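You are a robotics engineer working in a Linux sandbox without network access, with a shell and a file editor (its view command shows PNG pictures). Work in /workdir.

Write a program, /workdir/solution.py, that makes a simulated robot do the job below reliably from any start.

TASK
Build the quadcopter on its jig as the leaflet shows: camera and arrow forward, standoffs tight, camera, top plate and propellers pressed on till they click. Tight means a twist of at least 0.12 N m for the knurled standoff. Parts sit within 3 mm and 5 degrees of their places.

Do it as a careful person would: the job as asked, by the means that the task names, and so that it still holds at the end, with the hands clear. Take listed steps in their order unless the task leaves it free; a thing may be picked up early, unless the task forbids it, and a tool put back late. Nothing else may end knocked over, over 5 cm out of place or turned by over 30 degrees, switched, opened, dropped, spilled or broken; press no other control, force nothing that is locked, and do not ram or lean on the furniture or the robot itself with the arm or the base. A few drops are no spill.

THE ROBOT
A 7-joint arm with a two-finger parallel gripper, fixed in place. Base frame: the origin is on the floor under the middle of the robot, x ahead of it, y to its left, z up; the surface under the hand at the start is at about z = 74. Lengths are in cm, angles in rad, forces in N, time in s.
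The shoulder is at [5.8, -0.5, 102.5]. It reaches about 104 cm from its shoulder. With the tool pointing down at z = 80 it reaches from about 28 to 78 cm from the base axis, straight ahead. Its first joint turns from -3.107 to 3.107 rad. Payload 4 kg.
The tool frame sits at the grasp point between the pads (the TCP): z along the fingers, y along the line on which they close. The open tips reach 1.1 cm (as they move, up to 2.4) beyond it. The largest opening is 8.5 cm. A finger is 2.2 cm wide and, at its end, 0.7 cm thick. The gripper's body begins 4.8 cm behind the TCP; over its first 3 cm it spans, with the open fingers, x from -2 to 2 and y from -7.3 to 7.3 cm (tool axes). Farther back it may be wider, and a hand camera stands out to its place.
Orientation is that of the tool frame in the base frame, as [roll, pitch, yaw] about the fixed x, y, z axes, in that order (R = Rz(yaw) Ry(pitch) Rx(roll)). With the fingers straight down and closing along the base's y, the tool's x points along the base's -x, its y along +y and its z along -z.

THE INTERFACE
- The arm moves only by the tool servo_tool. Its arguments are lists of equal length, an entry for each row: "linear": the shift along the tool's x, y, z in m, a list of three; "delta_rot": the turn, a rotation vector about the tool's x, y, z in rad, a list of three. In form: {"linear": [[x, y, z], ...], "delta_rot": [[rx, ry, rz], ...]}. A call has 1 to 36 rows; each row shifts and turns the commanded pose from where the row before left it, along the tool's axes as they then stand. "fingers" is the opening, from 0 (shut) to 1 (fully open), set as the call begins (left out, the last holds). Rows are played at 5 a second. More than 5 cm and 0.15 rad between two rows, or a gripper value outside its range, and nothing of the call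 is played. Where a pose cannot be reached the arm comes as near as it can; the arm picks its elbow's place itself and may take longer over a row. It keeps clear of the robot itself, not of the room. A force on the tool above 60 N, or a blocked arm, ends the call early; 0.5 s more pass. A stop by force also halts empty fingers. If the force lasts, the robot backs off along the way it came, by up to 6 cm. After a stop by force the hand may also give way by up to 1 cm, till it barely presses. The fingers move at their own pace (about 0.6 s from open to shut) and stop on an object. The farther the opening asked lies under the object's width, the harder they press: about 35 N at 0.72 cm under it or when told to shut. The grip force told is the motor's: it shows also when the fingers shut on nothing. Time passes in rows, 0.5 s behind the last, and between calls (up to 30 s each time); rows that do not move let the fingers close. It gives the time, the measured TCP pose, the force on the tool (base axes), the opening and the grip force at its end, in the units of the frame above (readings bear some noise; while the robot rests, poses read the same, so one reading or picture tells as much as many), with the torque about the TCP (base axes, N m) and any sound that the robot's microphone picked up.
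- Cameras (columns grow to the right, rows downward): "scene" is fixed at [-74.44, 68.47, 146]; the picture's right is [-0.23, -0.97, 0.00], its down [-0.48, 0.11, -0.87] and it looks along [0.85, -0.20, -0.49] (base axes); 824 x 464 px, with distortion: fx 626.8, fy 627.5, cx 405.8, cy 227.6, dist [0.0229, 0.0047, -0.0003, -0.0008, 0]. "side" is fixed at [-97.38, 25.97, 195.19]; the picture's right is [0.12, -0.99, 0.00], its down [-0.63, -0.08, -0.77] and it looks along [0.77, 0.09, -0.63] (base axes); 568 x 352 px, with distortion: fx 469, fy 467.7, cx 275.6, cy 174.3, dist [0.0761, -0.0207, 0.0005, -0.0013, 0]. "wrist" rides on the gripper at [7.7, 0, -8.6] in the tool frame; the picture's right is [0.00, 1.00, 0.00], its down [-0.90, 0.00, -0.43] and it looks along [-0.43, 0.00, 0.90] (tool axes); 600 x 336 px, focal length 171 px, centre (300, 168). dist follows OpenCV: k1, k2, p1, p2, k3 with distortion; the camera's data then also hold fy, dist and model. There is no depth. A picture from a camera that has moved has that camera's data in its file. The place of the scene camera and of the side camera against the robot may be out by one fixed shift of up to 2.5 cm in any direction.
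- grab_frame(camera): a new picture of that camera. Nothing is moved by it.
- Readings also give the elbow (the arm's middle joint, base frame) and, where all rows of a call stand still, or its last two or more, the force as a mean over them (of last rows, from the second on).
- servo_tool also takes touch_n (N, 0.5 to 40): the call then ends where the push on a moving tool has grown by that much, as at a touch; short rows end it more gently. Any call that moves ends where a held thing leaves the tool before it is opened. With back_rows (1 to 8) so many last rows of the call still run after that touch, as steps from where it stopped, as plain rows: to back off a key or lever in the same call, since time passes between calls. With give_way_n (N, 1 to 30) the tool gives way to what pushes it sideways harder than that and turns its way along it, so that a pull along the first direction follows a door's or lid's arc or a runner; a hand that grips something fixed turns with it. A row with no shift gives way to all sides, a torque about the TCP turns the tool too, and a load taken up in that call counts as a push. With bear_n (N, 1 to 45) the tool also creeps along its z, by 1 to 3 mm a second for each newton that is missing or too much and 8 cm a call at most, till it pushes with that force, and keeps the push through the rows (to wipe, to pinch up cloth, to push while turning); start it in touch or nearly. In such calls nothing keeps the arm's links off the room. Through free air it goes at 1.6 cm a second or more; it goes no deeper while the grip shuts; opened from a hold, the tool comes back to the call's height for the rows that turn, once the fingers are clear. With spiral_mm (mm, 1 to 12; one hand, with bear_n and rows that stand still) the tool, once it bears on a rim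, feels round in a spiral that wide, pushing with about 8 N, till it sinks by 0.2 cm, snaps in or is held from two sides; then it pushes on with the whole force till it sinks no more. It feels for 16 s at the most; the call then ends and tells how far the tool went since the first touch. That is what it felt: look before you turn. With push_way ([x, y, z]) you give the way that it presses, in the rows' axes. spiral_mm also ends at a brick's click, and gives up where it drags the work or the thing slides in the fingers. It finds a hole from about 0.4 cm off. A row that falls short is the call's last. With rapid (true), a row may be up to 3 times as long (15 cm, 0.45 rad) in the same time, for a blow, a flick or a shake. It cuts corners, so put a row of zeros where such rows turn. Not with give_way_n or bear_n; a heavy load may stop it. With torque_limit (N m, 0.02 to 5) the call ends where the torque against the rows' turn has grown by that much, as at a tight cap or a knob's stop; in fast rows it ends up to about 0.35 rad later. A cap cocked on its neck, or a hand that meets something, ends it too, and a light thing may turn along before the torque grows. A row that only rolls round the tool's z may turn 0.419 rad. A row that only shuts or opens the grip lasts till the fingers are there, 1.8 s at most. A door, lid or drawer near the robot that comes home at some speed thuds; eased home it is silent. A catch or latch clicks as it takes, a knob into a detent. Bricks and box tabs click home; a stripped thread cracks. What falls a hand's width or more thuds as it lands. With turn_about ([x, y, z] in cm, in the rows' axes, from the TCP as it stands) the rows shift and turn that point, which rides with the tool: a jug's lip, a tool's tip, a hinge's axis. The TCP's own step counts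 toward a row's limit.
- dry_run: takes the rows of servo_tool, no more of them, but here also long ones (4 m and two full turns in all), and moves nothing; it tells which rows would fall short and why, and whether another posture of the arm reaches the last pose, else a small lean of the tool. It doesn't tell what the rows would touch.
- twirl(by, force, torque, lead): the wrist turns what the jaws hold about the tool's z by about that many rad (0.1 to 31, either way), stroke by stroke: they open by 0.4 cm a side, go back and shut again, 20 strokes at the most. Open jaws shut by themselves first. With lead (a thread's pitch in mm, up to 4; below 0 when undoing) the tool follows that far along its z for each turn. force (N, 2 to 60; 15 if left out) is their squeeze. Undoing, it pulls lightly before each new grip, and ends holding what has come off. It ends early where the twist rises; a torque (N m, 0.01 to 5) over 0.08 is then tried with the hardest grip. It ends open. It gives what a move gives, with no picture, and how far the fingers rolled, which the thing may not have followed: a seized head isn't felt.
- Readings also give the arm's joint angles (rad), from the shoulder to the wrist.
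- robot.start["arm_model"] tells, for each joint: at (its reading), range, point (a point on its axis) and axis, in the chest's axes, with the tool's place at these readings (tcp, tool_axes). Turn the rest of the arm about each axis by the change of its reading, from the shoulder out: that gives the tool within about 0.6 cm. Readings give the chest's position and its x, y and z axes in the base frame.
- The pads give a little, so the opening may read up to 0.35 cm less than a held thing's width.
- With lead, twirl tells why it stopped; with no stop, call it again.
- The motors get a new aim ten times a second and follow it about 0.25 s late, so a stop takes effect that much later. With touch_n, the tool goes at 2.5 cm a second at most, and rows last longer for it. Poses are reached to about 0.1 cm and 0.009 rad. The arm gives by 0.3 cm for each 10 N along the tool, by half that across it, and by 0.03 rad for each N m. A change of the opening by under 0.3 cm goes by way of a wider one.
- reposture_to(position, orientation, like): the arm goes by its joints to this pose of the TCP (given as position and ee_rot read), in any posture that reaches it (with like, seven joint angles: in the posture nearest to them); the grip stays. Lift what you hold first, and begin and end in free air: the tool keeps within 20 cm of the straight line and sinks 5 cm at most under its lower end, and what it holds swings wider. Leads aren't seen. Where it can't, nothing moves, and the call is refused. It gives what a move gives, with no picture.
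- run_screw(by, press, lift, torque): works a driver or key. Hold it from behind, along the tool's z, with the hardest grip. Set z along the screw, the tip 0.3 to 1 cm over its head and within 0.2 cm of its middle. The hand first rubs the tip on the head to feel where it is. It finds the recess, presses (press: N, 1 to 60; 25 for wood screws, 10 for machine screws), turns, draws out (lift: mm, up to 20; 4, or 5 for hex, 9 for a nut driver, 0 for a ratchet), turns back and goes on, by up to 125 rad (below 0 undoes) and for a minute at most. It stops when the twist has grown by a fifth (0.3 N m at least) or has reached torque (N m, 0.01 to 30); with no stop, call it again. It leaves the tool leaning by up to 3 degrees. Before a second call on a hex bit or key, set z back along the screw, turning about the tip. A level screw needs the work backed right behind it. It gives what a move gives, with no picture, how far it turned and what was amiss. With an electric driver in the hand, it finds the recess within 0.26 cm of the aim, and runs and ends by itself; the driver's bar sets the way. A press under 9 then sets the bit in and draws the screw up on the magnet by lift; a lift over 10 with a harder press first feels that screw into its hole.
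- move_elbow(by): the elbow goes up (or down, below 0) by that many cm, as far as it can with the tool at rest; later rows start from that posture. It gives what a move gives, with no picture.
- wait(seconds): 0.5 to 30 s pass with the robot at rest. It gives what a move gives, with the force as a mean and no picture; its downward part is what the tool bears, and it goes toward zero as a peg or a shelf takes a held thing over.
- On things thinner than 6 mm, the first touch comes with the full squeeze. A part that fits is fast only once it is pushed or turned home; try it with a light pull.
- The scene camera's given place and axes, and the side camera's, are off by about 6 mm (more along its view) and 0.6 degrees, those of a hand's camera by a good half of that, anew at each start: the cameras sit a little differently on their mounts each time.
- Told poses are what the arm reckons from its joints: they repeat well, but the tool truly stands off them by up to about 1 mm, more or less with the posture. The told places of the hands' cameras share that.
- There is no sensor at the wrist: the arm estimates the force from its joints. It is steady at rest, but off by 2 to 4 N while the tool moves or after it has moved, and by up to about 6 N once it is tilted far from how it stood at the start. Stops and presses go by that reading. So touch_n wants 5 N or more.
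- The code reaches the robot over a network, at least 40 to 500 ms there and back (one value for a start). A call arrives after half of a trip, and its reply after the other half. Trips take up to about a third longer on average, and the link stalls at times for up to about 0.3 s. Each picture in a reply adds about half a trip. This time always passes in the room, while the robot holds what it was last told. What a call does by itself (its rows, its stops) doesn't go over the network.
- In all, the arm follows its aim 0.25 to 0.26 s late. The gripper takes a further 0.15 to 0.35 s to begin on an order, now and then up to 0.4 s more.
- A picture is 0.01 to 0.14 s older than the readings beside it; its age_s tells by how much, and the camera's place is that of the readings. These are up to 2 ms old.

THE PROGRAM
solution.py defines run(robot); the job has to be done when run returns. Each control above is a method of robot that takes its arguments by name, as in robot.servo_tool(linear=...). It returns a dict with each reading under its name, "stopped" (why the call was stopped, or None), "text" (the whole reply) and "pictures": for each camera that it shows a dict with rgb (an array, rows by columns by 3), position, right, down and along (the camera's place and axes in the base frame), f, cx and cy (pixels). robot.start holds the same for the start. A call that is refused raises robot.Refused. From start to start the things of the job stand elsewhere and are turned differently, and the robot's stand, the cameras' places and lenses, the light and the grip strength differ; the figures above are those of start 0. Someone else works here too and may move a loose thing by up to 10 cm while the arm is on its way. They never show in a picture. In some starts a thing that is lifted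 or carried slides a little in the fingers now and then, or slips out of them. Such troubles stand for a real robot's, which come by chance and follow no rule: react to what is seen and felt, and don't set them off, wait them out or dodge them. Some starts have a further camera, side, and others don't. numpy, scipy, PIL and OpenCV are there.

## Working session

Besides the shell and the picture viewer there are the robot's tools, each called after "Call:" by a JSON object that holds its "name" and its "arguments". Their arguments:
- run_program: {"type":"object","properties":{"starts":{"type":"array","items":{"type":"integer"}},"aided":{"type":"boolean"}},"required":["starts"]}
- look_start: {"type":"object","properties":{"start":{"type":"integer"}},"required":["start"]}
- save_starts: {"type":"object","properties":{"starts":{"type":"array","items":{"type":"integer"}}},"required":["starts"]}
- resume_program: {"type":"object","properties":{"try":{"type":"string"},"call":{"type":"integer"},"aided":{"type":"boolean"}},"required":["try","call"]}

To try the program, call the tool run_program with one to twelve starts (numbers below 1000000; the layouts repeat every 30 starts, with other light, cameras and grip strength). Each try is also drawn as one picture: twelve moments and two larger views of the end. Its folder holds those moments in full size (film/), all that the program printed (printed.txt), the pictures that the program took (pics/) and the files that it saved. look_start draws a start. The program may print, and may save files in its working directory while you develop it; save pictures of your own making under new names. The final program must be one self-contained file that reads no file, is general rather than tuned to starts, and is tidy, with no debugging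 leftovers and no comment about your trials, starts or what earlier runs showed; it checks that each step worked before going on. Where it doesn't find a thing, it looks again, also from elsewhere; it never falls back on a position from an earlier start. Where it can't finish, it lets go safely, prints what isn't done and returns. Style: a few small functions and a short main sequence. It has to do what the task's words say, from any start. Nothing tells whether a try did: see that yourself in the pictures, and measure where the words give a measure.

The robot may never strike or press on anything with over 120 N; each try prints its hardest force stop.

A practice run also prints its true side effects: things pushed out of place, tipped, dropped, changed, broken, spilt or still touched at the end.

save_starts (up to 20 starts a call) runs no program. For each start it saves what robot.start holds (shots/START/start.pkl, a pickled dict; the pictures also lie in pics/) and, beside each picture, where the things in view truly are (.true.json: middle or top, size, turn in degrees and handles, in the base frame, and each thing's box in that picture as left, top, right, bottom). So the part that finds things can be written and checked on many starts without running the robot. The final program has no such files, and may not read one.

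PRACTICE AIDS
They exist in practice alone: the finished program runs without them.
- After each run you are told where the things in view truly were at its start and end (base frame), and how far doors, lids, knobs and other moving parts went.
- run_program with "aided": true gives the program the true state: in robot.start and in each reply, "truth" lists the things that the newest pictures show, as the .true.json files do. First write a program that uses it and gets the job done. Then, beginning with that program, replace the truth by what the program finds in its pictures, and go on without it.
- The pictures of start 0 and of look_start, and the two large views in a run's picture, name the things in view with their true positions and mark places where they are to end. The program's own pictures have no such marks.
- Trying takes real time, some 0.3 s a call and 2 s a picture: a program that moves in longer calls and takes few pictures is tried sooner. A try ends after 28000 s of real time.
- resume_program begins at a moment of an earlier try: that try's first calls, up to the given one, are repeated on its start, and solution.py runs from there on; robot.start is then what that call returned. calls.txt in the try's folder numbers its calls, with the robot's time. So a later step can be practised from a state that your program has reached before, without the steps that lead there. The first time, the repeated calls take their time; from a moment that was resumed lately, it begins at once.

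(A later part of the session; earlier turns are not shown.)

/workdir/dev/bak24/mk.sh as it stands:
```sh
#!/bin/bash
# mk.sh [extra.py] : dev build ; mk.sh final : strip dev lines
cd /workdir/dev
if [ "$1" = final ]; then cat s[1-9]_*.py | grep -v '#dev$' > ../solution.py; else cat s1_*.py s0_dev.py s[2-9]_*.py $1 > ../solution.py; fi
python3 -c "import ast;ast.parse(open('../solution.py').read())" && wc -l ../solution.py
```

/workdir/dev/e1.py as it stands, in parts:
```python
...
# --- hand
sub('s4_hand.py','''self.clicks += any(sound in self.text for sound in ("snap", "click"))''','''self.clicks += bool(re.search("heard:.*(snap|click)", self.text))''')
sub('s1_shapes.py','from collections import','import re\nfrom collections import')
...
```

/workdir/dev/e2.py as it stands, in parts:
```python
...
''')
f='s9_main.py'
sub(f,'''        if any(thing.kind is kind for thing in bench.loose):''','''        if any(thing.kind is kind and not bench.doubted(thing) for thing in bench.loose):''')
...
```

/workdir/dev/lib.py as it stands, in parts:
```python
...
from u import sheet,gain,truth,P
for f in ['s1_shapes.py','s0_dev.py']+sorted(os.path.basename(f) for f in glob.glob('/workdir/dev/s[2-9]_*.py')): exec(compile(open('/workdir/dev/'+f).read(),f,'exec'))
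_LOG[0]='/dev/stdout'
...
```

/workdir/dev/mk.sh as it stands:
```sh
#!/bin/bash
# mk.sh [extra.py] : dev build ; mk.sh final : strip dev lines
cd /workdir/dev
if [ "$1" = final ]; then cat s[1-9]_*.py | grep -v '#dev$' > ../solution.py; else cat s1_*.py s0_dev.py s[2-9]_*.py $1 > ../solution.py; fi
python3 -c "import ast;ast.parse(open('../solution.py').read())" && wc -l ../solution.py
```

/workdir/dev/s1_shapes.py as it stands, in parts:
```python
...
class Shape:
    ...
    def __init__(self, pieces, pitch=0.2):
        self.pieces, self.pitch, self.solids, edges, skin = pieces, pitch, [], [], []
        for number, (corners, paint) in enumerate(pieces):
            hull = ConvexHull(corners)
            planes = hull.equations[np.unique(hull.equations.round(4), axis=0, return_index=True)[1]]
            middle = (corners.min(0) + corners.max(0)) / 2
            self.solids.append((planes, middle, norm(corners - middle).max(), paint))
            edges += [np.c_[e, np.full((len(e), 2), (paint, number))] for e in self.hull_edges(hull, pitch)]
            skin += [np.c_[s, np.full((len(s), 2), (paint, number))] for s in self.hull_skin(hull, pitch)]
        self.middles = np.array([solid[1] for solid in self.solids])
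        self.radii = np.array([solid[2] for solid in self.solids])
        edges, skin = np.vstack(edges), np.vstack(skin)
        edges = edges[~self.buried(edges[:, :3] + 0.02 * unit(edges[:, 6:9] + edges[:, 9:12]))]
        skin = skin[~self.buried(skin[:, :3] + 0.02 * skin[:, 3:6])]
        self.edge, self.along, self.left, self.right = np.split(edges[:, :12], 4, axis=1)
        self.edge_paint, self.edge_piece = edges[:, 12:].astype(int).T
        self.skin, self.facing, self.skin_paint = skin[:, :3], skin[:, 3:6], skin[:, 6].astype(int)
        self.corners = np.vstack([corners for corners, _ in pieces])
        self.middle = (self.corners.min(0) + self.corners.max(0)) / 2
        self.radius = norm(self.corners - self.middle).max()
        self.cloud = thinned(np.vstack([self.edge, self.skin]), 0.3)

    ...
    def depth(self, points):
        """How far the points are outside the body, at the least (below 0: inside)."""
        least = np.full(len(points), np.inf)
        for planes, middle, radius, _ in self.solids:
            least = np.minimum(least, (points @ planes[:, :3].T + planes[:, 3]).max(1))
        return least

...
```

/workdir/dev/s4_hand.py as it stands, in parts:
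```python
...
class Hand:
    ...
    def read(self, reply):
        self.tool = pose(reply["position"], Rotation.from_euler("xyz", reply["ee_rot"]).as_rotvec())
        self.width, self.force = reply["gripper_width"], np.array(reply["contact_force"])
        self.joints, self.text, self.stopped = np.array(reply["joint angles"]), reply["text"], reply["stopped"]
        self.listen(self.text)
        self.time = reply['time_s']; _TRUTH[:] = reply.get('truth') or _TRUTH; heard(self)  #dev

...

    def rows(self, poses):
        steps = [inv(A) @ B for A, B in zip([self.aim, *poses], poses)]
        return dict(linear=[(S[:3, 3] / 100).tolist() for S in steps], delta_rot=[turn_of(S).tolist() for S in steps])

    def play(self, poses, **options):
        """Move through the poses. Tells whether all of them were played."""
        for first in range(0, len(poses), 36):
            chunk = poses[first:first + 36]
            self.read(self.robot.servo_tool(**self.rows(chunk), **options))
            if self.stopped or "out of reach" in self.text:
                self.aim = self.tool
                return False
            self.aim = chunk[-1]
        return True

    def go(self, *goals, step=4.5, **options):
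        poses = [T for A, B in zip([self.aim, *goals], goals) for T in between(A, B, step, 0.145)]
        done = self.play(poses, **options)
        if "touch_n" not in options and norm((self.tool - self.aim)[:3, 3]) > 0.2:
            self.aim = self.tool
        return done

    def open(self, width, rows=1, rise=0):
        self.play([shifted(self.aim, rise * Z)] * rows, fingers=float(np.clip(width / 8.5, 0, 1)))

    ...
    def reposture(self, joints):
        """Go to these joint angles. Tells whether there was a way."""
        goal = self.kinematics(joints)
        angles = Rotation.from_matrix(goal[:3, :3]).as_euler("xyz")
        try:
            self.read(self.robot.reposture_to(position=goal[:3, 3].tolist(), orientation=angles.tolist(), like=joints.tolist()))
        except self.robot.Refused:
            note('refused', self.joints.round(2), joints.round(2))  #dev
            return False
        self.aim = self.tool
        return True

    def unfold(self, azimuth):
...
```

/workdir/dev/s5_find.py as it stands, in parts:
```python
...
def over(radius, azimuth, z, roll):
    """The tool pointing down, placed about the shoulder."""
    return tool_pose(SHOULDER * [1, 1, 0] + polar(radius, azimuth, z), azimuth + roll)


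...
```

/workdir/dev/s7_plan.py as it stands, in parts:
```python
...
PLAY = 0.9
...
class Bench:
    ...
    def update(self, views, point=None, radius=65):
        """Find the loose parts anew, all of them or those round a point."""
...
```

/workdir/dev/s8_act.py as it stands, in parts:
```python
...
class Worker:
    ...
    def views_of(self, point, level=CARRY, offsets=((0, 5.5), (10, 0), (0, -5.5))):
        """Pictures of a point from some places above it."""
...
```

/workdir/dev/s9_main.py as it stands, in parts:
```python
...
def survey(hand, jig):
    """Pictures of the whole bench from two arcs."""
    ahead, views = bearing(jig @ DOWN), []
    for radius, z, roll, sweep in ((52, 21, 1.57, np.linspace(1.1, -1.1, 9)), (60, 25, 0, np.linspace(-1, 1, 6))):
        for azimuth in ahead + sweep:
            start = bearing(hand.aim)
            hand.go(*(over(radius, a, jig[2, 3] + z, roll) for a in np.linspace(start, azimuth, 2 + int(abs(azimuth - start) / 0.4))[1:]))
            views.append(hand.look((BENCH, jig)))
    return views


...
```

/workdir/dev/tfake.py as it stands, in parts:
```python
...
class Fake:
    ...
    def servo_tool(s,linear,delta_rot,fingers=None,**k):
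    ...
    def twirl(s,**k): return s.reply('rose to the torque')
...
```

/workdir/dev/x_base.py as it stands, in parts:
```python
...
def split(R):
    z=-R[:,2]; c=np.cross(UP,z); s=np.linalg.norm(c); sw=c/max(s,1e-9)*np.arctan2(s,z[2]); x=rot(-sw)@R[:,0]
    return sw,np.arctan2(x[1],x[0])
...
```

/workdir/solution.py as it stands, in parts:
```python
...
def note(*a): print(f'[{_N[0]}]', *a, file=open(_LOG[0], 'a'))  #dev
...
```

```bash
cd /workdir/dev; cat s8_act.py | head -330
```

```text
# ---------------------------------------------------------------- handling parts

PROBES = [polar(reach, angle) for reach, count in ((0.17, 3), (0.32, 5))
          for k in range(count) for angle in (k * np.pi / count, k * np.pi / count + np.pi)]


class Trouble(Exception):
    """A step went otherwise than planned."""


class Worker:
    """The hand at the bench. `load` is the part in the fingers, posed in the tool's frame."""

    def __init__(self, hand, bench):
        self.hand, self.bench, self.load, self.grip_width = hand, bench, None, 0
        _W[:] = [self]  #dev

    # -------- moving

    def points(self):
        """Points all over the hand and its load, in the tool's frame."""
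        hulls = [hull_of(width) for width in (self.hand.width, 1.5)]
        load = [place(self.load.T, self.load.shape.cloud)] if self.load else []
        return np.vstack([*(hull.corners for hull in hulls), hulls[0].cloud, *load])

    def raised(self, T, level=CARRY, way=Z):
        """The pose, drawn back along a way till the hand and its load are above a level."""
        return shifted(T, way / way[2] * max(0, self.bench.floor + level - lowest(T, self.points())))

    def clears_leaflet(self, T):
        points = np.vstack([self.points(), hull_of(8.5).cloud])
        return LEAFLET_ROOM.depth(place(inv(self.bench.leaflet) @ T, points)).min() > 0.5

    def forward(self, T):
        """The pose, brought toward the robot till it is level with the jig."""
        return shifted(T, self.bench.jig[:3, 0] * max(0, -place(inv(self.bench.jig), T[:3, 3])[0]))

    def route(self, *stops):
        """Poses over the stops, clear of all that stands on the bench. A load is kept low."""
        path = [stops[0], *(T for A, B in zip(stops, stops[1:]) for T in between(A, B, 4.2, 0.135))]
        ceiling, points = np.maximum(self.bench.ceiling(), 0 if self.load else self.bench.floor + CARRY), self.points()
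        needed = []
        for T in path:
            swept = place(within_reach(T), points)
            needed.append(T[2, 3] + max(0, (ceiling[self.bench.cells(swept)] - swept[:, 2]).max()))
        return [within_reach(shifted(T, (max(needed[max(k - 1, 0):k + 2]) - T[2, 3]) * Z)) for k, T in enumerate(path)]

    def travel(self, goal, **options):
        """Rise and go over the goal, round the leaflet."""
        for _ in range(2):
            A = self.hand.aim
            for via in ([], [self.forward(A)], [self.forward(goal)], [self.forward(A), self.forward(goal)]):
                path = self.route(A, *via, goal)
                if all(map(self.clears_leaflet, path[1:-1])):
                    break
            forced_drop(self, path)  #dev
            arrived = self.hand.go(*path, step=4.9, **options)
            self.check_load()
            if arrived:
                return
            note('travel short', extra(self.hand), self.hand.joints.round(2))  #dev
            self.straighten()
        raise Trouble("the arm does not get there")

    def straighten(self):
        """Rise, and bring the elbow up and the wrist back from its stops."""
        hand = self.hand
        hand.go(self.raised(hand.aim, CARRY + 3))
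        hand.play([hand.aim @ yawed(share * hand.joints[6]) for share in np.linspace(0, 0.15, 5)])
        hand.go(within_reach(self.raised(self.forward(hand.aim), 18)))
        hand.unfold(bearing(hand.aim))
        note(' straight', hand.joints.round(2))  #dev
        self.check_load()

    def move(self, *goals, **options):
        arrived = self.hand.go(*goals, **options)
        self.check_load()
        if not arrived:
            raise Trouble(f"the arm stopped: {self.hand.stopped}")

    def feel(self, goal, step, force=7):
        """Go toward the goal till something is touched. Tells how far it still is."""
        self.hand.go(goal, step=step, touch_n=force)
        self.check_load()
        return norm((self.hand.tool - goal)[:3, 3])

    @property
    def slipped(self):
        return "left the tool" in (self.hand.stopped or "") or self.hand.width < 0.5 * self.grip_width

    def check_load(self):
        if self.load and self.slipped:
            raise Trouble("the part slipped out")

    # -------- looking

    def look(self):
        return self.hand.look((BENCH, self.bench.jig))

    def viewpoint(self, T, point):
        """The pose, shifted till the leaflet neither touches the hand nor hides the point."""
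        leaflet = self.bench.leaflet
        side = place(inv(leaflet), point)[1]
        way = leaflet[:3, 1] * np.sign(side) if abs(side) > 22 else leaflet[:3, 0]
        for shift in range(40):
            goal = within_reach(shifted(T, shift * way))
            sight = place(inv(leaflet), np.linspace(place(goal, LENS), point, 12)[:-2])
            if self.clears_leaflet(goal) and (shift > 10 or LEAFLET_ROOM.depth(sight).min() > 1):
                return goal
        return within_reach(self.forward(T))

    def views_of(self, point, level=CARRY, offsets=((0, 5.5), (10, 0), (0, -5.5))):
        """Pictures of a point from some places above it."""
        if self.hand.twisted:
            self.straighten()
        away = (point - SHOULDER) * [1, 1, 0]
        roll = np.clip(wrap(lean_and_heading(self.hand.aim)[1] - bearing(self.hand.aim)), -1.6, 1.6)
        lean = np.interp(norm(away), (22, 32, 62, 90), (-.25, 0, 0, .7)) * np.cross(unit(away), Z)
        T = tool_pose(point, np.arctan2(away[1], away[0]) + roll, lean)
        views = []
        for x, y in offsets:
            self.travel(self.viewpoint(self.raised(T @ pose((-x, y, 0)), level, -T[:3, 2]), point), fingers=1)
            views.append(self.look())
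        return views

    def look_round(self, point):
        fresh = self.bench.update(self.views_of(point, 16, ((-6, 8), (10, 0), (-6, -8))), point, 18)
        note('look round', place(inv(self.bench.jig), point).round(0), [(t.kind.name[:6], round(float(t.trust), 2)) for t in fresh])  #dev

    def survey(self):
        self.travel(over(45, bearing(self.hand.aim), self.bench.floor + 21, 1.57), fingers=1)
        self.bench.update(survey(self.hand, self.bench.jig))
        report(self.bench)  #dev

    def examine(self, thing):
        """The part as close views show it, or None if it isn't there."""
        bench, views = self.bench, self.views_of(thing.middle)
        fresh = bench.update(views, thing.middle, 9)
        found = min((t for t in fresh if t.kind is thing.kind), key=lambda t: norm(t.middle - thing.middle), default=thing)
        needed = 0.3 if found in fresh else 0.55 if all(t.distance(thing.middle) > 0.3 for t in fresh) else np.inf
        found.views, bench.loose = views, bench.others(found)
        found.trust = self.refit(found) if needed < 1 else 0
        if found.trust > needed:
            bench.loose.append(found)
            return found
        note(' not found', thing.kind.name, fp(inv(self.bench.jig) @ thing.T), needed, off_truth(thing))  #dev
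        bench.doubts.append(Thing(thing.kind, thing.T))
        self.look_round(thing.middle)

    def refit(self, thing, bonus=0.0):
        """Fit the part to its views, lying level if they allow it. Gives the support."""
        others, shape, floor = self.bench.bodies(thing), thing.shape, self.bench.floor
        T, share = identify(thing, thing.views, others, floor, bonus)
        if thing.kind is STANDOFF and abs(T[2, 2]) < 0.7:
            T = T @ yawed(np.arctan2(-T[2, 0], T[2, 1]))
        if thing.kind in (CONTROLLER, FLIGHT) and T[2, 2] * (-1 if looks_plain(T, thing.views) else 1) < -0.7:
            T = T @ about(0.385 * Z, OVER)[0]
        turn = swing(T[:3, :3] @ thing.kind.rest_of(T)[2, :3], Z)
        level = nudged(T, np.r_[0, 0, 0, turn], place(T, shape.middle))
        level, its_share = fit(shape, level, thing.views, others, (3, 2, 2), (.5, .5, .5, 1e-4, 1e-4, .2))
        if its_share > share - 0.03:
            T, share = level, max(share, its_share)
        thing.T = grounded(T, shape, floor) if lowest(T, shape.corners) < floor + 0.25 else T
        note(' fit', thing.kind.name, fp(inv(self.bench.jig) @ thing.T), 'sup %.2f' % share, off_truth(thing))  #dev
        return share

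    def refit_load(self):
        """See how the part sits in the fingers. If it is not where it was, it is looked for where it can have slid to."""
        view, load, others = self.look(), self.load, self.bench.bodies()
        tool, pads = view.tool, reach_of_tips(self.grip_width) * Z - Z

        def attempt(x=0, z=0, swivel=0, spin=0, slack=(.2, .1, .2, .04, .15, .06)):
            start = nudged(load.T, np.r_[x, 0, z, swivel * Y], pads) @ yawed(spin)
            T, share = fit(load.shape, tool @ start, [view], others, (4, 3, 2, 2), slack, axes=tool[:3, :3])
            off = gap(inv(tool) @ T, load.T, place(inv(load.T), pads))
            return share - 0.15 * norm(off[:3]) - 0.25 * norm(off[3:]), share, inv(tool) @ T

        firm, loose = attempt(slack=(.06, .06, .06, .02, .04, .04)), attempt()
        best = loose if loose[1] > firm[1] + 0.06 else firm
        if best[0] < (0.3 if load.kind is STANDOFF else 0.55):
            slides = [*product((-.4, 0, .4), (0, .4, .8), (-.5, -.25, 0, .25, .5)), *product([0], [0], [0], (-.27, -.13, .13, .27))]
            other = max((attempt(*slide) for slide in slides), key=lambda a: a[0])
            note('  wide %.2f %.2f' % (best[0], other[0]))  #dev
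            best = other if other[0] > best[0] + 0.12 else best
        note(' held', fm(gap(best[2], load.T, load.shape.middle)), 'sup %.2f w %.2f' % (best[1], self.hand.width), off_truth(Thing(load.kind, tool @ best[2])))  #dev
        if best[1] < 0.25:
            raise Trouble("the part is not seen in the fingers")
        load.T = best[2]

    # -------- taking and putting down

    def approach(self, thing, grip):
        """Bring the fingers over the part and look at it once more. Gives the pose of the tool on it."""
        goal = thing.T @ grip.pose
        back, top = -goal[:3, 2], thing.cloud[:, 2].max() - self.bench.floor
        self.travel(self.raised(goal, CARRY, back), fingers=min(1, (grip.width + PLAY) / 8.5))
        self.move(self.raised(shifted(goal, 3 * back), top + 0.5, back), step=2.5)
        view, before = self.look(), thing.T
        edges = Edges(thing.shape, before, view, self.bench.bodies(thing), 3)
        note(' hover col %.2f sup %.2f n %d' % (evidence(thing.shape, thing.T[None], [view])[1][0], support([edges], thing.T), len(edges.points)))  #dev
        if support([edges], before) < max(0.2, 0.32 - evidence(thing.shape, before[None], [view])[1][0]):
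            raise Trouble("the part has moved")
        thing.views.append(view)
        self.refit(thing, 0.05)
        thing.views = []
        if norm(turn_of(thing.T @ inv(before))) > 0.7:
            raise Trouble("the part lies otherwise")
        return thing.T @ grip.pose

    def grasp(self, thing, grip):
        hand, goal = self.hand, self.approach(thing, grip)
        back = -goal[:3, 2]
        self.bench.failures.append(goal)
        self.move(shifted(goal, back * ((hand.aim - goal)[:3, 3] @ back)))
        if self.feel(shifted(goal, 0.4 * back), 0.5, 8) > 0.3 or self.feel(goal, 0.2, 9) > 0.3:
            raise Trouble("the fingers met something")
        hand.open(0, 3)
        note(' shut', '%.2f of %.2f' % (hand.width, grip.width), hand.force.round(0))  #dev
        if not -0.35 < hand.width - grip.width < 0.35:
            hand.open(max(hand.width, grip.width) + PLAY)
            self.bench.doubts.append(Thing(thing.kind, thing.T))
            raise Trouble("the grip has the wrong width")
        self.bench.loose.remove(thing)
        self.load, self.grip_width = Thing(thing.kind, inv(hand.tool) @ thing.T), grip.width

    def lift(self):
        if self.load.kind in (BOTTOM, CLAMP, TOP):
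            self.bench.lifted.append(Thing(self.load.kind, self.hand.tool @ self.load.T))
        shifts = self.bench.way_out(place(self.hand.tool, self.points()))
        if shifts: note(' way out', np.round(shifts, 1).tolist())  #dev
        blocked = any(self.feel(shifted(self.hand.aim, shift), 0.3) > 0.5 for shift in shifts)
        if blocked or self.feel(shifted(self.hand.aim, 1.5 * Z), 0.5, 20) > 0.5:
            self.let_go()
            raise Trouble("the part is caught")
        self.travel(self.hand.aim)
        self.refit_load()
        self.bench.failures.pop()

    def loosen(self):
        hand, width = self.hand, self.grip_width + PLAY
        if hand.width < self.grip_width + 0.5:
            hand.open(width, 2, max(0, self.bench.floor - lowest(hand.aim, hull_of(width).corners)))

    def let_go(self):
        """Open the fingers a little and draw them back. Gives the part as it was left."""
        thing, self.load = Thing(self.load.kind, self.hand.tool @ self.load.T, 0.6), None
        self.loosen()
        self.withdraw()
        return thing

    def withdraw(self):
        back = -self.hand.aim[:3, 2]
        if lowest(self.hand.aim, self.points()) < self.bench.floor + CARRY - 0.5:
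            self.hand.go(shifted(self.hand.aim, 2 * back), step=1)
            self.hand.go(within_reach(self.raised(self.hand.aim, CARRY, back)))

    def put_aside(self, look=True):
        """Stand the held part on a free spot."""
        bench = self.bench
        spot = bench.free_spot(self.load, self.grip_width, self.hand.aim[:3, 3])
        bench.bad_spots.append(spot[:3, 3])
        self.travel(spot @ inv(self.load.T))
        if look:
            self.refit_load()
        goal = self.raised(spot @ inv(self.load.T), 0)
        spare = lowest(goal, hull_of(self.grip_width).corners) - bench.floor
        self.move(shifted(goal, 2.5 * Z), step=2.5)
        if self.feel(shifted(goal, 0.4 * Z), 0.5) > 0.6:
            raise Trouble("the spot is taken")
        self.feel(shifted(goal, -np.clip(spare, 0.1, 0.6) * Z), 0.12, 6)
        note(' aside', fp(inv(self.bench.jig) @ spot), fm(gap(self.hand.tool @ self.load.T, spot, np.zeros(3))), self.hand.force.round(0))  #dev
        bench.bad_spots.pop()
        bench.loose.append(self.let_go())

    def shove(self, thing, ways, rise=0.0):
        """Move a part with the fingertips; a rising stroke tips it over. Tells whether there was room for that."""
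        stroke = self.bench.stroke(thing, ways, rise)
        if stroke is None:
            return False
        start, end, width, drags = stroke
        hand, back = self.hand, -start[:3, 2]
        note(' shove', rise, width, drags, fp(inv(self.bench.jig) @ thing.T), fp(inv(self.bench.jig) @ start), ((end - start)[:3, 3] @ self.bench.jig[:3, :3]).round(1))  #dev
        above = shifted(start, 0.8 * drags * Z)
        self.travel(self.raised(above, CARRY, back), fingers=width / 8.5)
        self.move(shifted(above, 3 * back), step=2.5)
        if self.feel(above, 0.5) < 0.3:
            if drags:
                path = between(above, shifted(above, (end - start)[:3, 3]), 0.25)
                hand.play([above] * 14 + path, bear_n=6, push_way=(-above[2, :3]).tolist())
                note('  dragged', hand.force.round(0), (hand.tool - end)[:3, 3].round(2), extra(hand))  #dev
            else:
                self.feel(end, 0.25)
        self.withdraw()
        return True

    def topple(self, thing):
        """Push over a propeller that stands on its nose."""
        across = unit(np.cross(thing.T[:3, 0], Z))
        return self.shove(thing, [way for way in (across, -across) if way @ thing.T[:3, 2] < 0.2], 0.65)

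    def recover(self):
        """Get the hand free and empty, and see what lies under it."""
        for _ in range(3):
            with suppress(Trouble):
                if self.load and not self.slipped:
                    return self.put_aside(look=False)
        if self.load and not self.slipped:
            self.hand.go(shifted(self.hand.aim, (self.bench.floor - lowest(self.hand.aim, self.points())) * Z), step=0.5, touch_n=7)
        point = place(self.hand.tool @ self.load.T, self.load.shape.middle) if self.load else self.hand.tool[:3, 3].copy()
        point[2] = self.bench.floor + 1
        self.bench.mishaps.append(point)
        if self.load:
            self.let_go()
        self.withdraw()
        with suppress(Trouble):
            self.look_round(point)

    # -------- fitting

    def height(self, seat):
        return (self.hand.tool @ self.load.T)[2, 3] - seat[2, 3]

    def bear(self, force, rows, **options):
        """Push down with a force, then ease off."""
        hand = self.hand
        hand.play([hand.aim] * rows, bear_n=force, push_way=(-hand.aim[2, :3]).tolist(), **options)
        hand.aim = shifted(hand.tool, -0.03 * max(hand.force[2], 0) * Z)
        note(' bear', force, options, hand.force.round(0), extra(hand))  #dev
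```

```bash
cd /workdir/dev; cat s8_act.py | tail -n +331
```

```text
        self.check_load()
        hand.play([shifted(hand.aim, 0.03 * max(hand.force[2] - 4, 0) * Z)])

    def probe(self, seat):
        """While the part stands on a stud's tip, lift it and try beside that. Rubbing would drag the loose frame along."""
        goal, entry = seat @ inv(self.load.T), self.load.kind.entry
        for offset in PROBES:
            if self.height(seat) <= self.load.kind.stop:
                break
            beside = goal @ pose(offset)
            self.move(shifted(self.hand.aim, (entry + 0.5 - self.height(seat)) * Z), shifted(beside, (entry + 0.5) * Z))
            self.feel(shifted(beside, -0.15 * Z), 0.25)
            note(' probe', fm(gap(self.hand.tool @ self.load.T, seat, np.zeros(3))))  #dev
        if 1 < self.height(seat) <= self.load.kind.stop:
            self.feel(shifted(self.hand.aim, -self.height(seat) * Z), 0.25)
            note(' again', fm(gap(self.hand.tool @ self.load.T, seat, np.zeros(3))))  #dev

    def spiral(self, seat):
        """Rub the part round on its rim, for as long as it sinks."""
        for _ in range(3):
            before = self.height(seat)
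            if before > self.load.kind.stop:
                self.bear(20 if self.load.kind.clicks else 10, 3, spiral_mm=3)
                note(' after', fm(gap(self.hand.tool @ self.load.T, seat, np.zeros(3))))  #dev
            if self.height(seat) > before - 0.2:
                break

    def lower(self, seat):
        """Let the held part down, feeling for its place if it stands up. Tells whether it got there."""
        goal, kind = seat @ inv(self.load.T), self.load.kind
        self.feel(shifted(goal, self.height(seat) * Z), 0.25)
        self.feel(shifted(goal, -0.15 * Z), 0.25)
        note(' down', fm(gap(self.hand.tool @ self.load.T, seat, np.zeros(3))), self.hand.force.round(0), extra(self.hand))  #dev
        self.probe(seat) if kind.on_studs else self.spiral(seat)
        return self.height(seat) <= kind.stop

    def thread(self, seat):
        """Bring the held part down over its studs, pins or socket."""
        kind = self.load.kind
        self.travel(shifted(seat, (kind.entry + 0.8) * Z) @ inv(self.load.T))
        for _ in range(3):
            self.move(shifted(seat, (kind.entry + 0.8) * Z) @ inv(self.load.T), step=2.5)
            self.refit_load()
            goal = seat @ inv(self.load.T)
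            if tilt_of(goal @ DOWN) > 0.55 or clearance(goal, self.grip_width, self.bench.cloud([])) < -0.25:
                raise Trouble("the part has shifted in the fingers")
            self.move(shifted(goal, (kind.entry + 0.4) * Z))
            if self.lower(seat):
                return
        raise Trouble("the part does not go on")

    def press(self):
        """Push the held part down till it clicks: first gently, then harder."""
        hand = self.hand
        if not hand.clicked:
            self.feel(shifted(hand.aim, -0.35 * Z), 0.12)
            note(' press', hand.force.round(0), hand.clicked)  #dev
        for force in (15, 25):
            if not hand.clicked:
                self.bear(force, 8)

    def secure(self):
        """Open the fingers. If the part isn't fast then, they may have stood on the airframe: press it from higher up."""
        hand, down = self.hand, self.hand.tool
        for rise in (0.15, 0.3):
            self.loosen()
            if not hand.clicked:
                note('!! not fast', rise)  #dev
                hand.play([shifted(hand.aim, 1.2 * Z)] * 3)
                hand.aim = hand.tool
                self.move(shifted(down, rise * Z), step=0.5)
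                hand.open(0, 3)
                self.press()

    def centre(self, seat):
        """Take up the play of the arm that the held propeller is on. Gives the propeller's pose."""
        here, jig = (self.hand.tool @ self.load.T)[:3, 3], self.bench.jig
        off = (min((place(jig, polar(14, a)) for a in DIAGONALS), key=lambda p: norm(p - here)) - here) * [1, 1, 0]
        if norm(off) > 0.15:
            self.feel(shifted(self.hand.aim, off), 0.06)
            note(' centre', (off * 10).round(1), self.hand.force.round(0), extra(self.hand))  #dev
        return shifted(seat, (self.hand.tool @ self.load.T - seat)[:3, 3] * [1, 1, 0])

    def tighten(self, seat):
        """Screw the standoff down, with the hand on its axis."""
        hand = self.hand
        if norm((hand.tool - seat)[:2, 3]) > 0.15 or tilt_of(hand.tool @ DOWN) > 0.04 or self.height(seat) > 0.8:
            note(' recentre', (hand.tool - seat)[:2, 3].round(2), round(tilt_of(hand.tool @ DOWN), 2))  #dev
            load, self.load = self.load, None
            hand.open(self.grip_width + PLAY, 2)
            self.move(tool_pose(place(seat, 4.7 * Z), lean_and_heading(hand.aim)[1]), step=0.5)
            self.load = Thing(STANDOFF, inv(hand.tool) @ shifted(seat, 0.4 * Z))
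        for _ in range(5):
            hand.read(hand.robot.twirl(by=21, force=15, torque=0.2, lead=0.8))
            hand.aim = hand.tool
            note(' twirl', fm(gap(self.hand.tool @ self.load.T, seat, np.zeros(3)))[:16], extra(hand))  #dev
            if "rose to the torque" in hand.text:
                return
        self.let_go()
        raise Trouble("the standoff does not get tight")

    def confirm(self, thing):
        """Check that a part sits on its seat, the right way round and fast."""
        views, others = [self.look()], self.bench.bodies()
        for _ in range(2):
            T, share = fit(thing.shape, thing.T, views, others, (5, 3, 2), (.3, .3, .3, .1, .1, .1))
            off = gap(T, thing.T, thing.shape.middle)
            rival = max((fit(thing.shape, T @ guise, views, others, (3, 2))[1] for guise in thing.kind.guises), default=0)
            note(' end', fm(off), 'sup %.2f rival %.2f col %.2f' % (share, rival, evidence(thing.shape, thing.T[None], views)[1][0]), off_truth(thing))  #dev
            askew = norm(off[3:5 if thing.kind is STANDOFF else 6]) > max(0.08, 0.25 / thing.shape.radius)
            fast = self.hand.clicked or not thing.kind.clicks
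            if fast and share > max(0.35, rival - 0.06) and norm(off[:3]) < 0.28 and not askew:
                return self.bench.built.append(thing)
            views = views + self.views_of(thing.middle) if len(views) == 1 else views
        self.bench.loose.append(Thing(thing.kind, T, share))
        raise Trouble("the part is not on its seat")

    def install(self, thing, plan):
        """Take the part to its seat, unless it is there already, and make it fast."""
        self.grasp(thing, plan.grip)
        seat = plan.seat
        if not (sits_over(thing, seat) and self.lower(seat)):
            self.lift()
            self.thread(seat)
        if thing.kind.clicks:
            self.press()
            seat = self.centre(seat) if thing.kind in PROPELLERS else seat
            self.secure()
        if thing.kind is STANDOFF:
            self.tighten(seat)
        self.let_go()
        self.confirm(Thing(thing.kind, seat))

    def find_seat(self, seat, carriers):
        """Move a seat to where the part that carries it is: the airframe has some play."""
        carrier = min((t for t in self.bench.built if t.kind in carriers), key=lambda t: norm(t.middle - seat.middle))
        views = self.views_of(seat.middle)
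        T, share = fit(carrier.shape, carrier.T, views, self.bench.bodies(carrier), (4, 3, 2), (.05, .05, .05, 1e-4, 1e-4, .05))
        note(' seat', fm(gap(T, carrier.T, place(inv(carrier.T), seat.middle))), 'sup %.2f' % share)  #dev
        if share > 0.4:
            seat.T, carrier.T = shifted(seat.T, (T @ inv(carrier.T) @ seat.T - seat.T)[:3, 3] * [1, 1, 0]), T
```

```bash
cd /workdir/dev; cat ed.py; python3 - <<'EOF'
import re
def sub(path, old, new):
    s = open(path).read()
    assert s.count(old) == 1, (path, old, s.count(old))
    open(path, 'w').write(s.replace(old, new))
sub('s4_hand.py', '''    def rows(self, poses):
''', '''    def call(self, control, **arguments):
        """Use a control of the robot. Tells whether it was accepted; a refusal counts as a stop."""
        try:
            self.read(control(**arguments))
        except self.robot.Refused as refusal:
            self.text = self.stopped = f"refused: {refusal}"
            note(self.text[:150], self.joints.round(2))  #dev
            return False
        return True

    def rows(self, poses):
''')
sub('s4_hand.py', '''            self.read(self.robot.servo_tool(**self.rows(chunk), **options))
''', '''            self.call(self.robot.servo_tool, **self.rows(chunk), **options)
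''')
sub('s4_hand.py', '''        try:
            self.read(self.robot.reposture_to(position=goal[:3, 3].tolist(), orientation=angles.tolist(), like=joints.tolist()))
        except self.robot.Refused:
            note('refused', self.joints.round(2), joints.round(2))  #dev
            return False
        self.aim = self.tool
''', '''        if not self.call(self.robot.reposture_to, position=goal[:3, 3].tolist(), orientation=angles.tolist(), like=joints.tolist()):
            return False
        self.aim = self.tool
''')
sub('s8_act.py', '''            hand.read(hand.robot.twirl(by=21, force=15, torque=0.2, lead=0.8))
''', '''            hand.call(hand.robot.twirl, by=21, force=15, torque=0.2, lead=0.8)
''')
EOF
./mk.sh final
cat > unused.py <<'EOF'
import ast, collections, builtins, sys
src = open('/workdir/solution.py').read()
tree = ast.parse(src)
loads = collections.Counter(); attrs = collections.Counter()
for n in ast.walk(tree):
    if isinstance(n, ast.Name) and isinstance(n.ctx, ast.Load): loads[n.id] += 1
    if isinstance(n, ast.Attribute) and isinstance(n.ctx, ast.Load): attrs[n.attr] += 1
top = set()
for n in tree.body:
    if isinstance(n, (ast.FunctionDef, ast.ClassDef)): top.add(n.name)
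    elif isinstance(n, (ast.Import, ast.ImportFrom)): top |= {(a.asname or a.name) for a in n.names}
    else: top |= {m.id for m in ast.walk(n) if isinstance(m, ast.Name) and isinstance(m.ctx, ast.Store)}
print('unused top', [t for t in top if not loads[t]])
for n in ast.walk(tree):
    if isinstance(n, ast.ClassDef):
        for m in n.body:
            if isinstance(m, ast.FunctionDef) and not attrs[m.name] and not m.name.startswith('__'): print('unused method', n.name, m.name)
    if isinstance(n, ast.Attribute) and isinstance(n.ctx, ast.Store) and not attrs[n.attr]: print('unused attr', n.attr, n.lineno)
    if isinstance(n, ast.FunctionDef):
        st = {m.id for m in ast.walk(n) if isinstance(m, ast.Name) and isinstance(m.ctx, ast.Store)} | {a.arg for m in ast.walk(n) if isinstance(m, ast.arguments) for a in m.args + m.kwonlyargs + [x for x in (m.vararg, m.kwarg) if x]}
        st |= {m.name for m in ast.walk(n) if isinstance(m, (ast.FunctionDef, ast.ExceptHandler)) and m is not n and m.name}
        ld = {m.id for m in ast.walk(n) if isinstance(m, ast.Name) and isinstance(m.ctx, ast.Load)}
        u = st - ld - {'_', 'self'}
        if u: print('unused local', n.name, u)
alls = {m.id for m in ast.walk(tree) if isinstance(m, ast.Name) and isinstance(m.ctx, ast.Store)} | {a.arg for m in ast.walk(tree) if isinstance(m, ast.arguments) for a in m.args + m.kwonlyargs + [x for x in (m.vararg, m.kwarg) if x]} | {m.name for m in ast.walk(tree) if isinstance(m, (ast.FunctionDef, ast.ExceptHandler, ast.ClassDef)) and m.name}
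print('undefined', [k for k in loads if k not in alls and k not in top and not hasattr(builtins, k)])
print('longest lines', sorted((len(l) for l in src.split('\n')), reverse=True)[:8])
EOF
python3 unused.py; grep -n "#" ../solution.py | grep -v '^[0-9]*:# ---'; grep -n "open(\|print(\|pickle\|dev" ../solution.py
```

```text
def sub(f,a,b,c=1):
    s=open(f).read(); assert s.count(a)>=1,(f,a); assert c==0 or s.count(a)==1,('many',f,a); open(f,'w').write(s.replace(a,b))
def cut(f,a,b,new):
    """replace from the start of a up to (not including) b"""
    s=open(f).read(); i=s.index(a); j=s.index(b,i+1) if b else len(s); open(f,'w').write(s[:i]+new+s[j:])
2041 ../solution.py
unused top ['run']
unused local depth {'radius', 'middle'}
unused local look_round {'fresh'}
unused local tighten {'load'}
unused attr edge_piece 133
undefined []
longest lines [138, 132, 132, 132, 131, 129, 128, 128]
12:# Lengths are in cm, angles in rad, poses are 4 x 4 matrices.
185:# A part's frame lies in the middle of its underside, x forward. An arm's lies in the middle of the airframe.
341:# A handle is a pair of lines for the pads. Its frame lies midway between their lower ends, y across, z along them.
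413:# The leaflet's steps: each part and its seat on the jig.
424:# Hue, hue tolerance, saturation range and brightness range of each paint; the bench has brightness 1.
673:LEFTMOST = 1.8  # The robot's mast stands beyond this bearing.
1046:        if self.kind is CLAMP:  # Only its cradle tells it from the bottom plate.
1292:    pressed = pose(-0.3 * thing.kind.clicks * Z)  # Fingertips that meet the airframe keep a part from clicking.
1523:    # -------- moving
1597:    # -------- looking
1686:    # -------- taking and putting down
1808:    # -------- fitting
756:    def open(self, width, rows=1, rise=0):
1712:        hand.open(0, 3)
1714:            hand.open(max(hand.width, grip.width) + PLAY)
1735:            hand.open(width, 2, max(0, self.bench.floor - lowest(hand.aim, hull_of(width).corners)))
1883:                hand.open(0, 3)
1899:            hand.open(self.grip_width + PLAY, 2)
2019:            print(f"{seat.kind.name}: {trouble}")
2031:        return print("Nothing is built: the jig was not found.")
2038:            print("Not fitted:", ", ".join(kind.name for kind, _ in STEPS[number:]))
```

```bash
cd /workdir/dev; cat tfake.py | head -70; cat s0_dev.py | head -70
```

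```text
# control-flow test with a kinematic fake robot and perfect sight
from lib import *
import lib,warnings; warnings.simplefilter('ignore')
D={**pickle.load(open('/tmp/det0.pkl','rb')),**pickle.load(open('/tmp/det6.pkl','rb'))}
pic,tool0,*_=raw(rd('011',3),30); K=inv(tool0)@told_pose(pic)
class Fake:
    class Refused(Exception): pass
    def __init__(s): s.T=over(45,.3,100,0); s.w=8.5; s.t=0; s.worker=None; s.bad=Counter(); s.start=s.reply(); s.start['pictures']=s.grab_frame('wrist')['pictures']; s.start['arm_model']=None; s.start['chest position']=[0,0,102.5]
    def reply(s,text=''): return dict(position=s.T[:3,3].tolist(),ee_rot=Rotation.from_matrix(s.T[:3,:3]).as_euler('xyz'),gripper_width=s.w,contact_force=[0,0,0],text=text,stopped=None,time_s=s.t,**{'joint angles':[0]*7})
    def servo_tool(s,linear,delta_rot,fingers=None,**k):
        assert 0<len(linear)<=36
        if fingers is not None: s.w=fingers*8.5 or s.next_w
        w=s.worker; cl=w.bench.cloud(w.bench.loose if w.load else [])
        for l,r in zip(linear,delta_rot):
            assert norm(np.array(l))<.05 and norm(np.array(r))<.15,(l,r)
            s.T=s.T@pose(np.array(l)*100,r); s.t+=.2
            if not np.isfinite(posture_cost(s.T)): s.bad['reach']+=1; s.bad['%.1f'%wrap(lean_and_heading(s.T)[1]-bearing(s.T))+'/%.0f'%norm(place(s.T,-WRIST*Z)-SHOULDER)]+=1
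            if clearance(s.T,s.w,cl)<-.05: s.bad['hit %.2f %s %s'%(clearance(s.T,s.w,cl),fp(inv(w.bench.jig)@s.T),bool(w.load))]+=1
        s.t+=.7; return s.reply('heard: snap' if 'bear_n' in k else '')
    def twirl(s,**k): return s.reply('rose to the torque')
    def grab_frame(s,camera):
        C=s.T@K; return dict(pictures=dict(wrist={**pic,'position':C[:3,3],'right':C[:3,0],'down':C[:3,1],'along':C[:3,2]}))
lib.identify=lambda t,*a:(t.T,.9); lib.support=lambda *a:.9; lib.keep=lambda *a:0; lib.fit=lambda sh,T,*a,**k:(T,.9); lib.evidence=lambda *a:(np.ones(1),np.ones(1)); lib.report=lambda b:0
def upd(b,views,point=None,radius=65):
    for t in b.loose:
        if t.trust==.6:
            r=t.kind.rest_of(t.T); t.T=grounded(nudged(t.T,np.r_[0,0,0,swing(t.T[:3,:3]@r[2,:3],Z)],t.middle),t.shape,b.floor); t.trust=1
    return [t for t in b.loose if point is not None and norm(t.middle-point)<radius]
Bench.update=upd
g0=Worker.grasp
def grasp(w,thing,grip): w.hand.robot.next_w=grip.width; g0(w,thing,grip)
Worker.grasp=grasp
for s in map(int,sys.argv[1:]):
    J,lf,F=D[s]; log=[]; lib.note=lambda *a:log.append(' '.join(map(str,a)))
    r=Fake(); b=Bench(J,lf); b.loose=things(F); w=r.worker=Worker(Hand(r),b); t0=time.time(); out=[]
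    for seat in b.airframe:
        if not any(t.kind is seat.kind for t in b.loose): b.built.append(seat); out.append('(no %s)'%seat.kind.name); continue
        n=len(log); ok=fit_part(w,seat)
        out.append(seat.kind.name.split()[-1][:3]+''.join('a' if 'plan aside' in l else '!'+l[3:22] if l[:2]=='!!' else '' for l in log[n:])+('' if ok else ' FAIL')+(str(dict(r.bad)) if r.bad else '')); r.bad.clear()
        if not ok: break
    print([l for l in log if "way out" in l])
    if os.environ.get("V"): print("\n".join(log[-int(os.environ["V"]):]))
    print(s,'t %.0f cpu %.0f'%(r.t,time.time()-t0),*out)
import pickle as _pk, time as _tm  #dev
_N = [0, '']  #dev
_LOG = ['log.txt']  #dev
def note(*a): print(f'[{_N[0]}]', *a, file=open(_LOG[0], 'a'))  #dev
def fm(g): return '[' + ' '.join('%.1f' % x for x in np.r_[g[:3] * 10, np.degrees(g[3:])]) + ']'  #dev
def fp(T): return '(%.1f %.1f %.2f y%.0f t%.0f)' % (*T[:3, 3], np.degrees(np.arctan2(T[1, 0], T[0, 0])), np.degrees(tilt_of(T)))  #dev
def extra(h): return ' / '.join(l for l in h.text.split('\n') if not l.startswith(('time_s', 'position', 'ee_rot', 'contact_f', 'ft_t', 'gripper_w', 'grip_f', 'joint', 'elbow', 'chest', 'mean f'))).split('; the commanded')[0].replace('the force on the tool changed by as much as was asked', 'TOUCH')[:250]  #dev
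def keep(reply, h):  #dev
    _TRUTH[:] = reply.get('truth') or []; _N[0] += 1; p = dict(reply['pictures']['wrist']); p['rgb'] = cv2.imencode('.png', np.uint8(p['rgb']))[1]  #dev
    _pk.dump((p, h.tool, h.width, dict(vars(h.mount)), reply.get('truth'), state()), open(f'v{_N[0]:03d}.pkl', 'wb'))  #dev
_W = []  #dev
def state():  #dev
    if not _W: return None  #dev
    w = _W[0]; b = w.bench; f = lambda L: [(t.kind.name, t.T, t.trust) for t in L]  #dev
    return dict(jig=b.jig, leaflet=b.leaflet, loose=f(b.loose), built=f(b.built), load=f([w.load] if w.load else []), width=w.grip_width, time=w.hand.time)  #dev
def heard(h):  #dev
    if (h.stopped and 'changed by as much' not in h.stopped and 'torque asked' not in h.stopped) or norm(h.force) > 28: note('  STOP', h.force.round(0), extra(h)[:160], 't %.1f' % h.time)  #dev
    for l in h.text.split('\n'):  #dev
        if l.startswith('heard'): note('  ~', l[:60], 't %.1f' % h.time)  #dev
VERBOSE = 0  #dev
_TRUTH = []  #dev
_NAMES = {'antenna top plate': 'top plate', 'blue motor arm': 'blue arm', 'red motor arm': 'red arm', 'blue speed controller board': 'speed controller', 'green flight controller board': 'flight controller', 'knurled standoff': 'standoff', 'orange nose camera': 'camera', 'studded bottom plate': 'bottom plate'}  #dev
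def off_truth(t):  #dev
    c = [u for u in _TRUTH if _NAMES.get(u['name'], u['name']) == t.kind.name]  #dev
    if not c: return ''  #dev
    w = place(t.T, t.shape.corners); m = (w.min(0) + w.max(0)) / 2 if 0 else t.middle  #dev
    u = min(c, key=lambda u: norm(np.array(u['centre']) - m)); d = (np.array(u['centre']) - m) * 10  #dev
    return '' if norm(d) > 50 else 'T(%.0f %.0f %.0f t%s)' % (*d, u.get('tilt', 0))  #dev
def report(b):  #dev
    note('leaflet', fp(inv(b.jig) @ b.leaflet), 'missing', [(k.name, n) for k, n in (b.wanted() - Counter(t.kind for t in b.loose)).items()], 'weak', [(t.kind.name, round(t.trust, 2)) for t in b.loose if t.trust < .3])  #dev
    _pk.dump((b.jig, b.leaflet, [(t.kind.name, t.T, t.trust) for t in b.loose]), open(f'bench{_N[0]:03d}.pkl', 'wb'))  #dev
def finish(w):  #dev
    w.look(); print('built', len(w.bench.built), 't %.0f cpu %.0f' % (w.hand.time, _tm.process_time()))  #dev
_DROP = [0.0, None]  #dev
def forced_drop(w, path):  #dev
    if not w.load or not _DROP[0]: return  #dev
    if _DROP[1] is None: _DROP[1] = np.random.default_rng(int(abs(w.hand.joints.sum()) * 1e5))  #dev
    if len(path) < 4 or _DROP[1].random() > _DROP[0]: return  #dev
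    h = w.hand; k = int(_DROP[1].integers(1, len(path) - 1)); rest = path[k:k + 2]  #dev
    h.go(*path[:k], step=4.9); h.go(*rest, step=4.9, fingers=min(1, (w.grip_width + 1.2) / 8.5)); h.open(0, 2)  #dev
    note('!! FORCED DROP', w.load.kind.name, fp(inv(w.bench.jig) @ h.tool @ w.load.T), 'w %.1f' % h.width)  #dev
    h.stopped = 'left the tool' if h.width < 0.5 * w.grip_width else None; w.check_load()  #dev
```

```bash
cd /workdir/dev; python3 - <<'EOF'
from ed import *
sub('s1_shapes.py', "        for planes, middle, radius, _ in self.solids:\n", "        for planes, *_ in self.solids:\n")
sub('s1_shapes.py', "        for number, (corners, paint) in enumerate(pieces):\n", "        for corners, paint in pieces:\n")
sub('s1_shapes.py', "np.full((len(e), 2), (paint, number))", "np.full(len(e), paint)")
sub('s1_shapes.py', "np.full((len(s), 2), (paint, number))", "np.full(len(s), paint)")
sub('s1_shapes.py', "        self.edge_paint, self.edge_piece = edges[:, 12:].astype(int).T\n", "        self.edge_paint = edges[:, 12].astype(int)\n")
sub('s8_act.py', "        fresh = self.bench.update(self.views_of(point, 16,", "        self.bench.update(self.views_of(point, 16,")
sub('s8_act.py', "[(t.kind.name[:6], round(float(t.trust), 2)) for t in fresh])", "[(t.kind.name[:6], round(float(t.trust), 2)) for t in self.bench.loose])")
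sub('s8_act.py', "            load, self.load = self.load, None\n            hand.open(self.grip_width + PLAY, 2)", "            self.load = None\n            hand.open(self.grip_width + PLAY, 2)")
sub('s4_hand.py', """        if not self.call(self.robot.reposture_to, position=goal[:3, 3].tolist(), orientation=angles.tolist(), like=joints.tolist()):
""", """        target = dict(position=goal[:3, 3].tolist(), orientation=angles.tolist(), like=joints.tolist())
        if not self.call(self.robot.reposture_to, **target):
""")
sub('s9_main.py', """            hand.go(*(over(radius, a, jig[2, 3] + z, roll) for a in np.linspace(start, azimuth, 2 + int(abs(azimuth - start) / 0.4))[1:]))
""", """            arc = np.linspace(start, azimuth, 2 + int(abs(azimuth - start) / 0.4))[1:]
            hand.go(*(over(radius, angle, jig[2, 3] + z, roll) for angle in arc))
""")
sub('s9_main.py', """            break
    with suppress(Trouble):
""", """            break
    else:
        print("The quadcopter is built.")
    with suppress(Trouble):
""")
sub('tfake.py', "return dict(pictures=dict(wrist=", "return dict(text='',pictures=dict(wrist=")
EOF
./mk.sh; ls /tmp/det0.pkl /tmp/det6.pkl; head -20 lib.py; OMP_NUM_THREADS=1 timeout 500 python3 tfake.py 1 2>&1 | tail -5 | cut -c1-600
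```

```text
2130 ../solution.py
/tmp/det0.pkl
/tmp/det6.pkl
import sys,glob,os,pickle,json,time; sys.path.insert(0,'/workdir/dev')
from u import sheet,gain,truth,P
for f in ['s1_shapes.py','s0_dev.py']+sorted(os.path.basename(f) for f in glob.glob('/workdir/dev/s[2-9]_*.py')): exec(compile(open('/workdir/dev/'+f).read(),f,'exec'))
_LOG[0]='/dev/stdout'
np.set_printoptions(precision=2,suppress=True,linewidth=200)
def rd(run,start=None): return sorted(glob.glob(f'/workdir/runs/{run}*'+(f'_start{start}' if start is not None else '')))[-1]
def raw(d,n):
    p,tool,w,m,tr,*st=pickle.load(open(f'{d}/v{n:03d}.pkl','rb')); p['state']=st[0] if st else None; p['rgb']=cv2.imdecode(p['rgb'],1); return p,tool,w,m,tr
def lv(d,n,mount=None,bench=None):
    p,tool,w,m,tr=raw(d,n)
    if mount is None:
        mount=Mount(inv(tool)@told_pose(p))
        if isinstance(m,dict): vars(mount).update(m)
        else: mount.error=m
    st=p['state']; v=View(p,tool,w,mount,bench or (st and (BENCH,st['jig']))); v.truth=tr; v.n=n; v.state=st; return v
def things(L): return [Thing(next(k for k in KINDS if k.name==n),T,t) for n,T,t in L]
def bench_of(st):
    b=Bench(st['jig'],st['leaflet']); b.loose=things(st['loose']); b.built=things(st['built']); return b
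def pics(d,ns,cols=4,box=(150,40,450,280),fx=1.5,path='/tmp/a.png'):
    L=[]
[]
1 t 757 cpu 7 plaaa arm arm arm arm plaa sta sta sta staa cama con con pla pro pro{'hit -0.10 (-9.9 9.9 7.44 y135 t180) True': 10} pro{'hit -0.10 (-9.9 -9.9 7.44 y-135 t180) True': 10} pro{'hit -0.10 (9.9 -9.9 7.44 y135 t180) True': 10}
```

```bash
cd /workdir/dev; mkdir -p bak37 && cp s[0-9]_*.py bak37/; ./mk.sh final; python3 unused.py; grep -c "#dev\|note(" ../solution.py; cd /workdir && python3 -c "import solution; print(len(solution.STEPS))"; rm -rf __pycache__
```

```text
2045 ../solution.py
unused top ['run']
undefined []
longest lines [132, 132, 131, 129, 128, 128, 126, 126]
0
18
```

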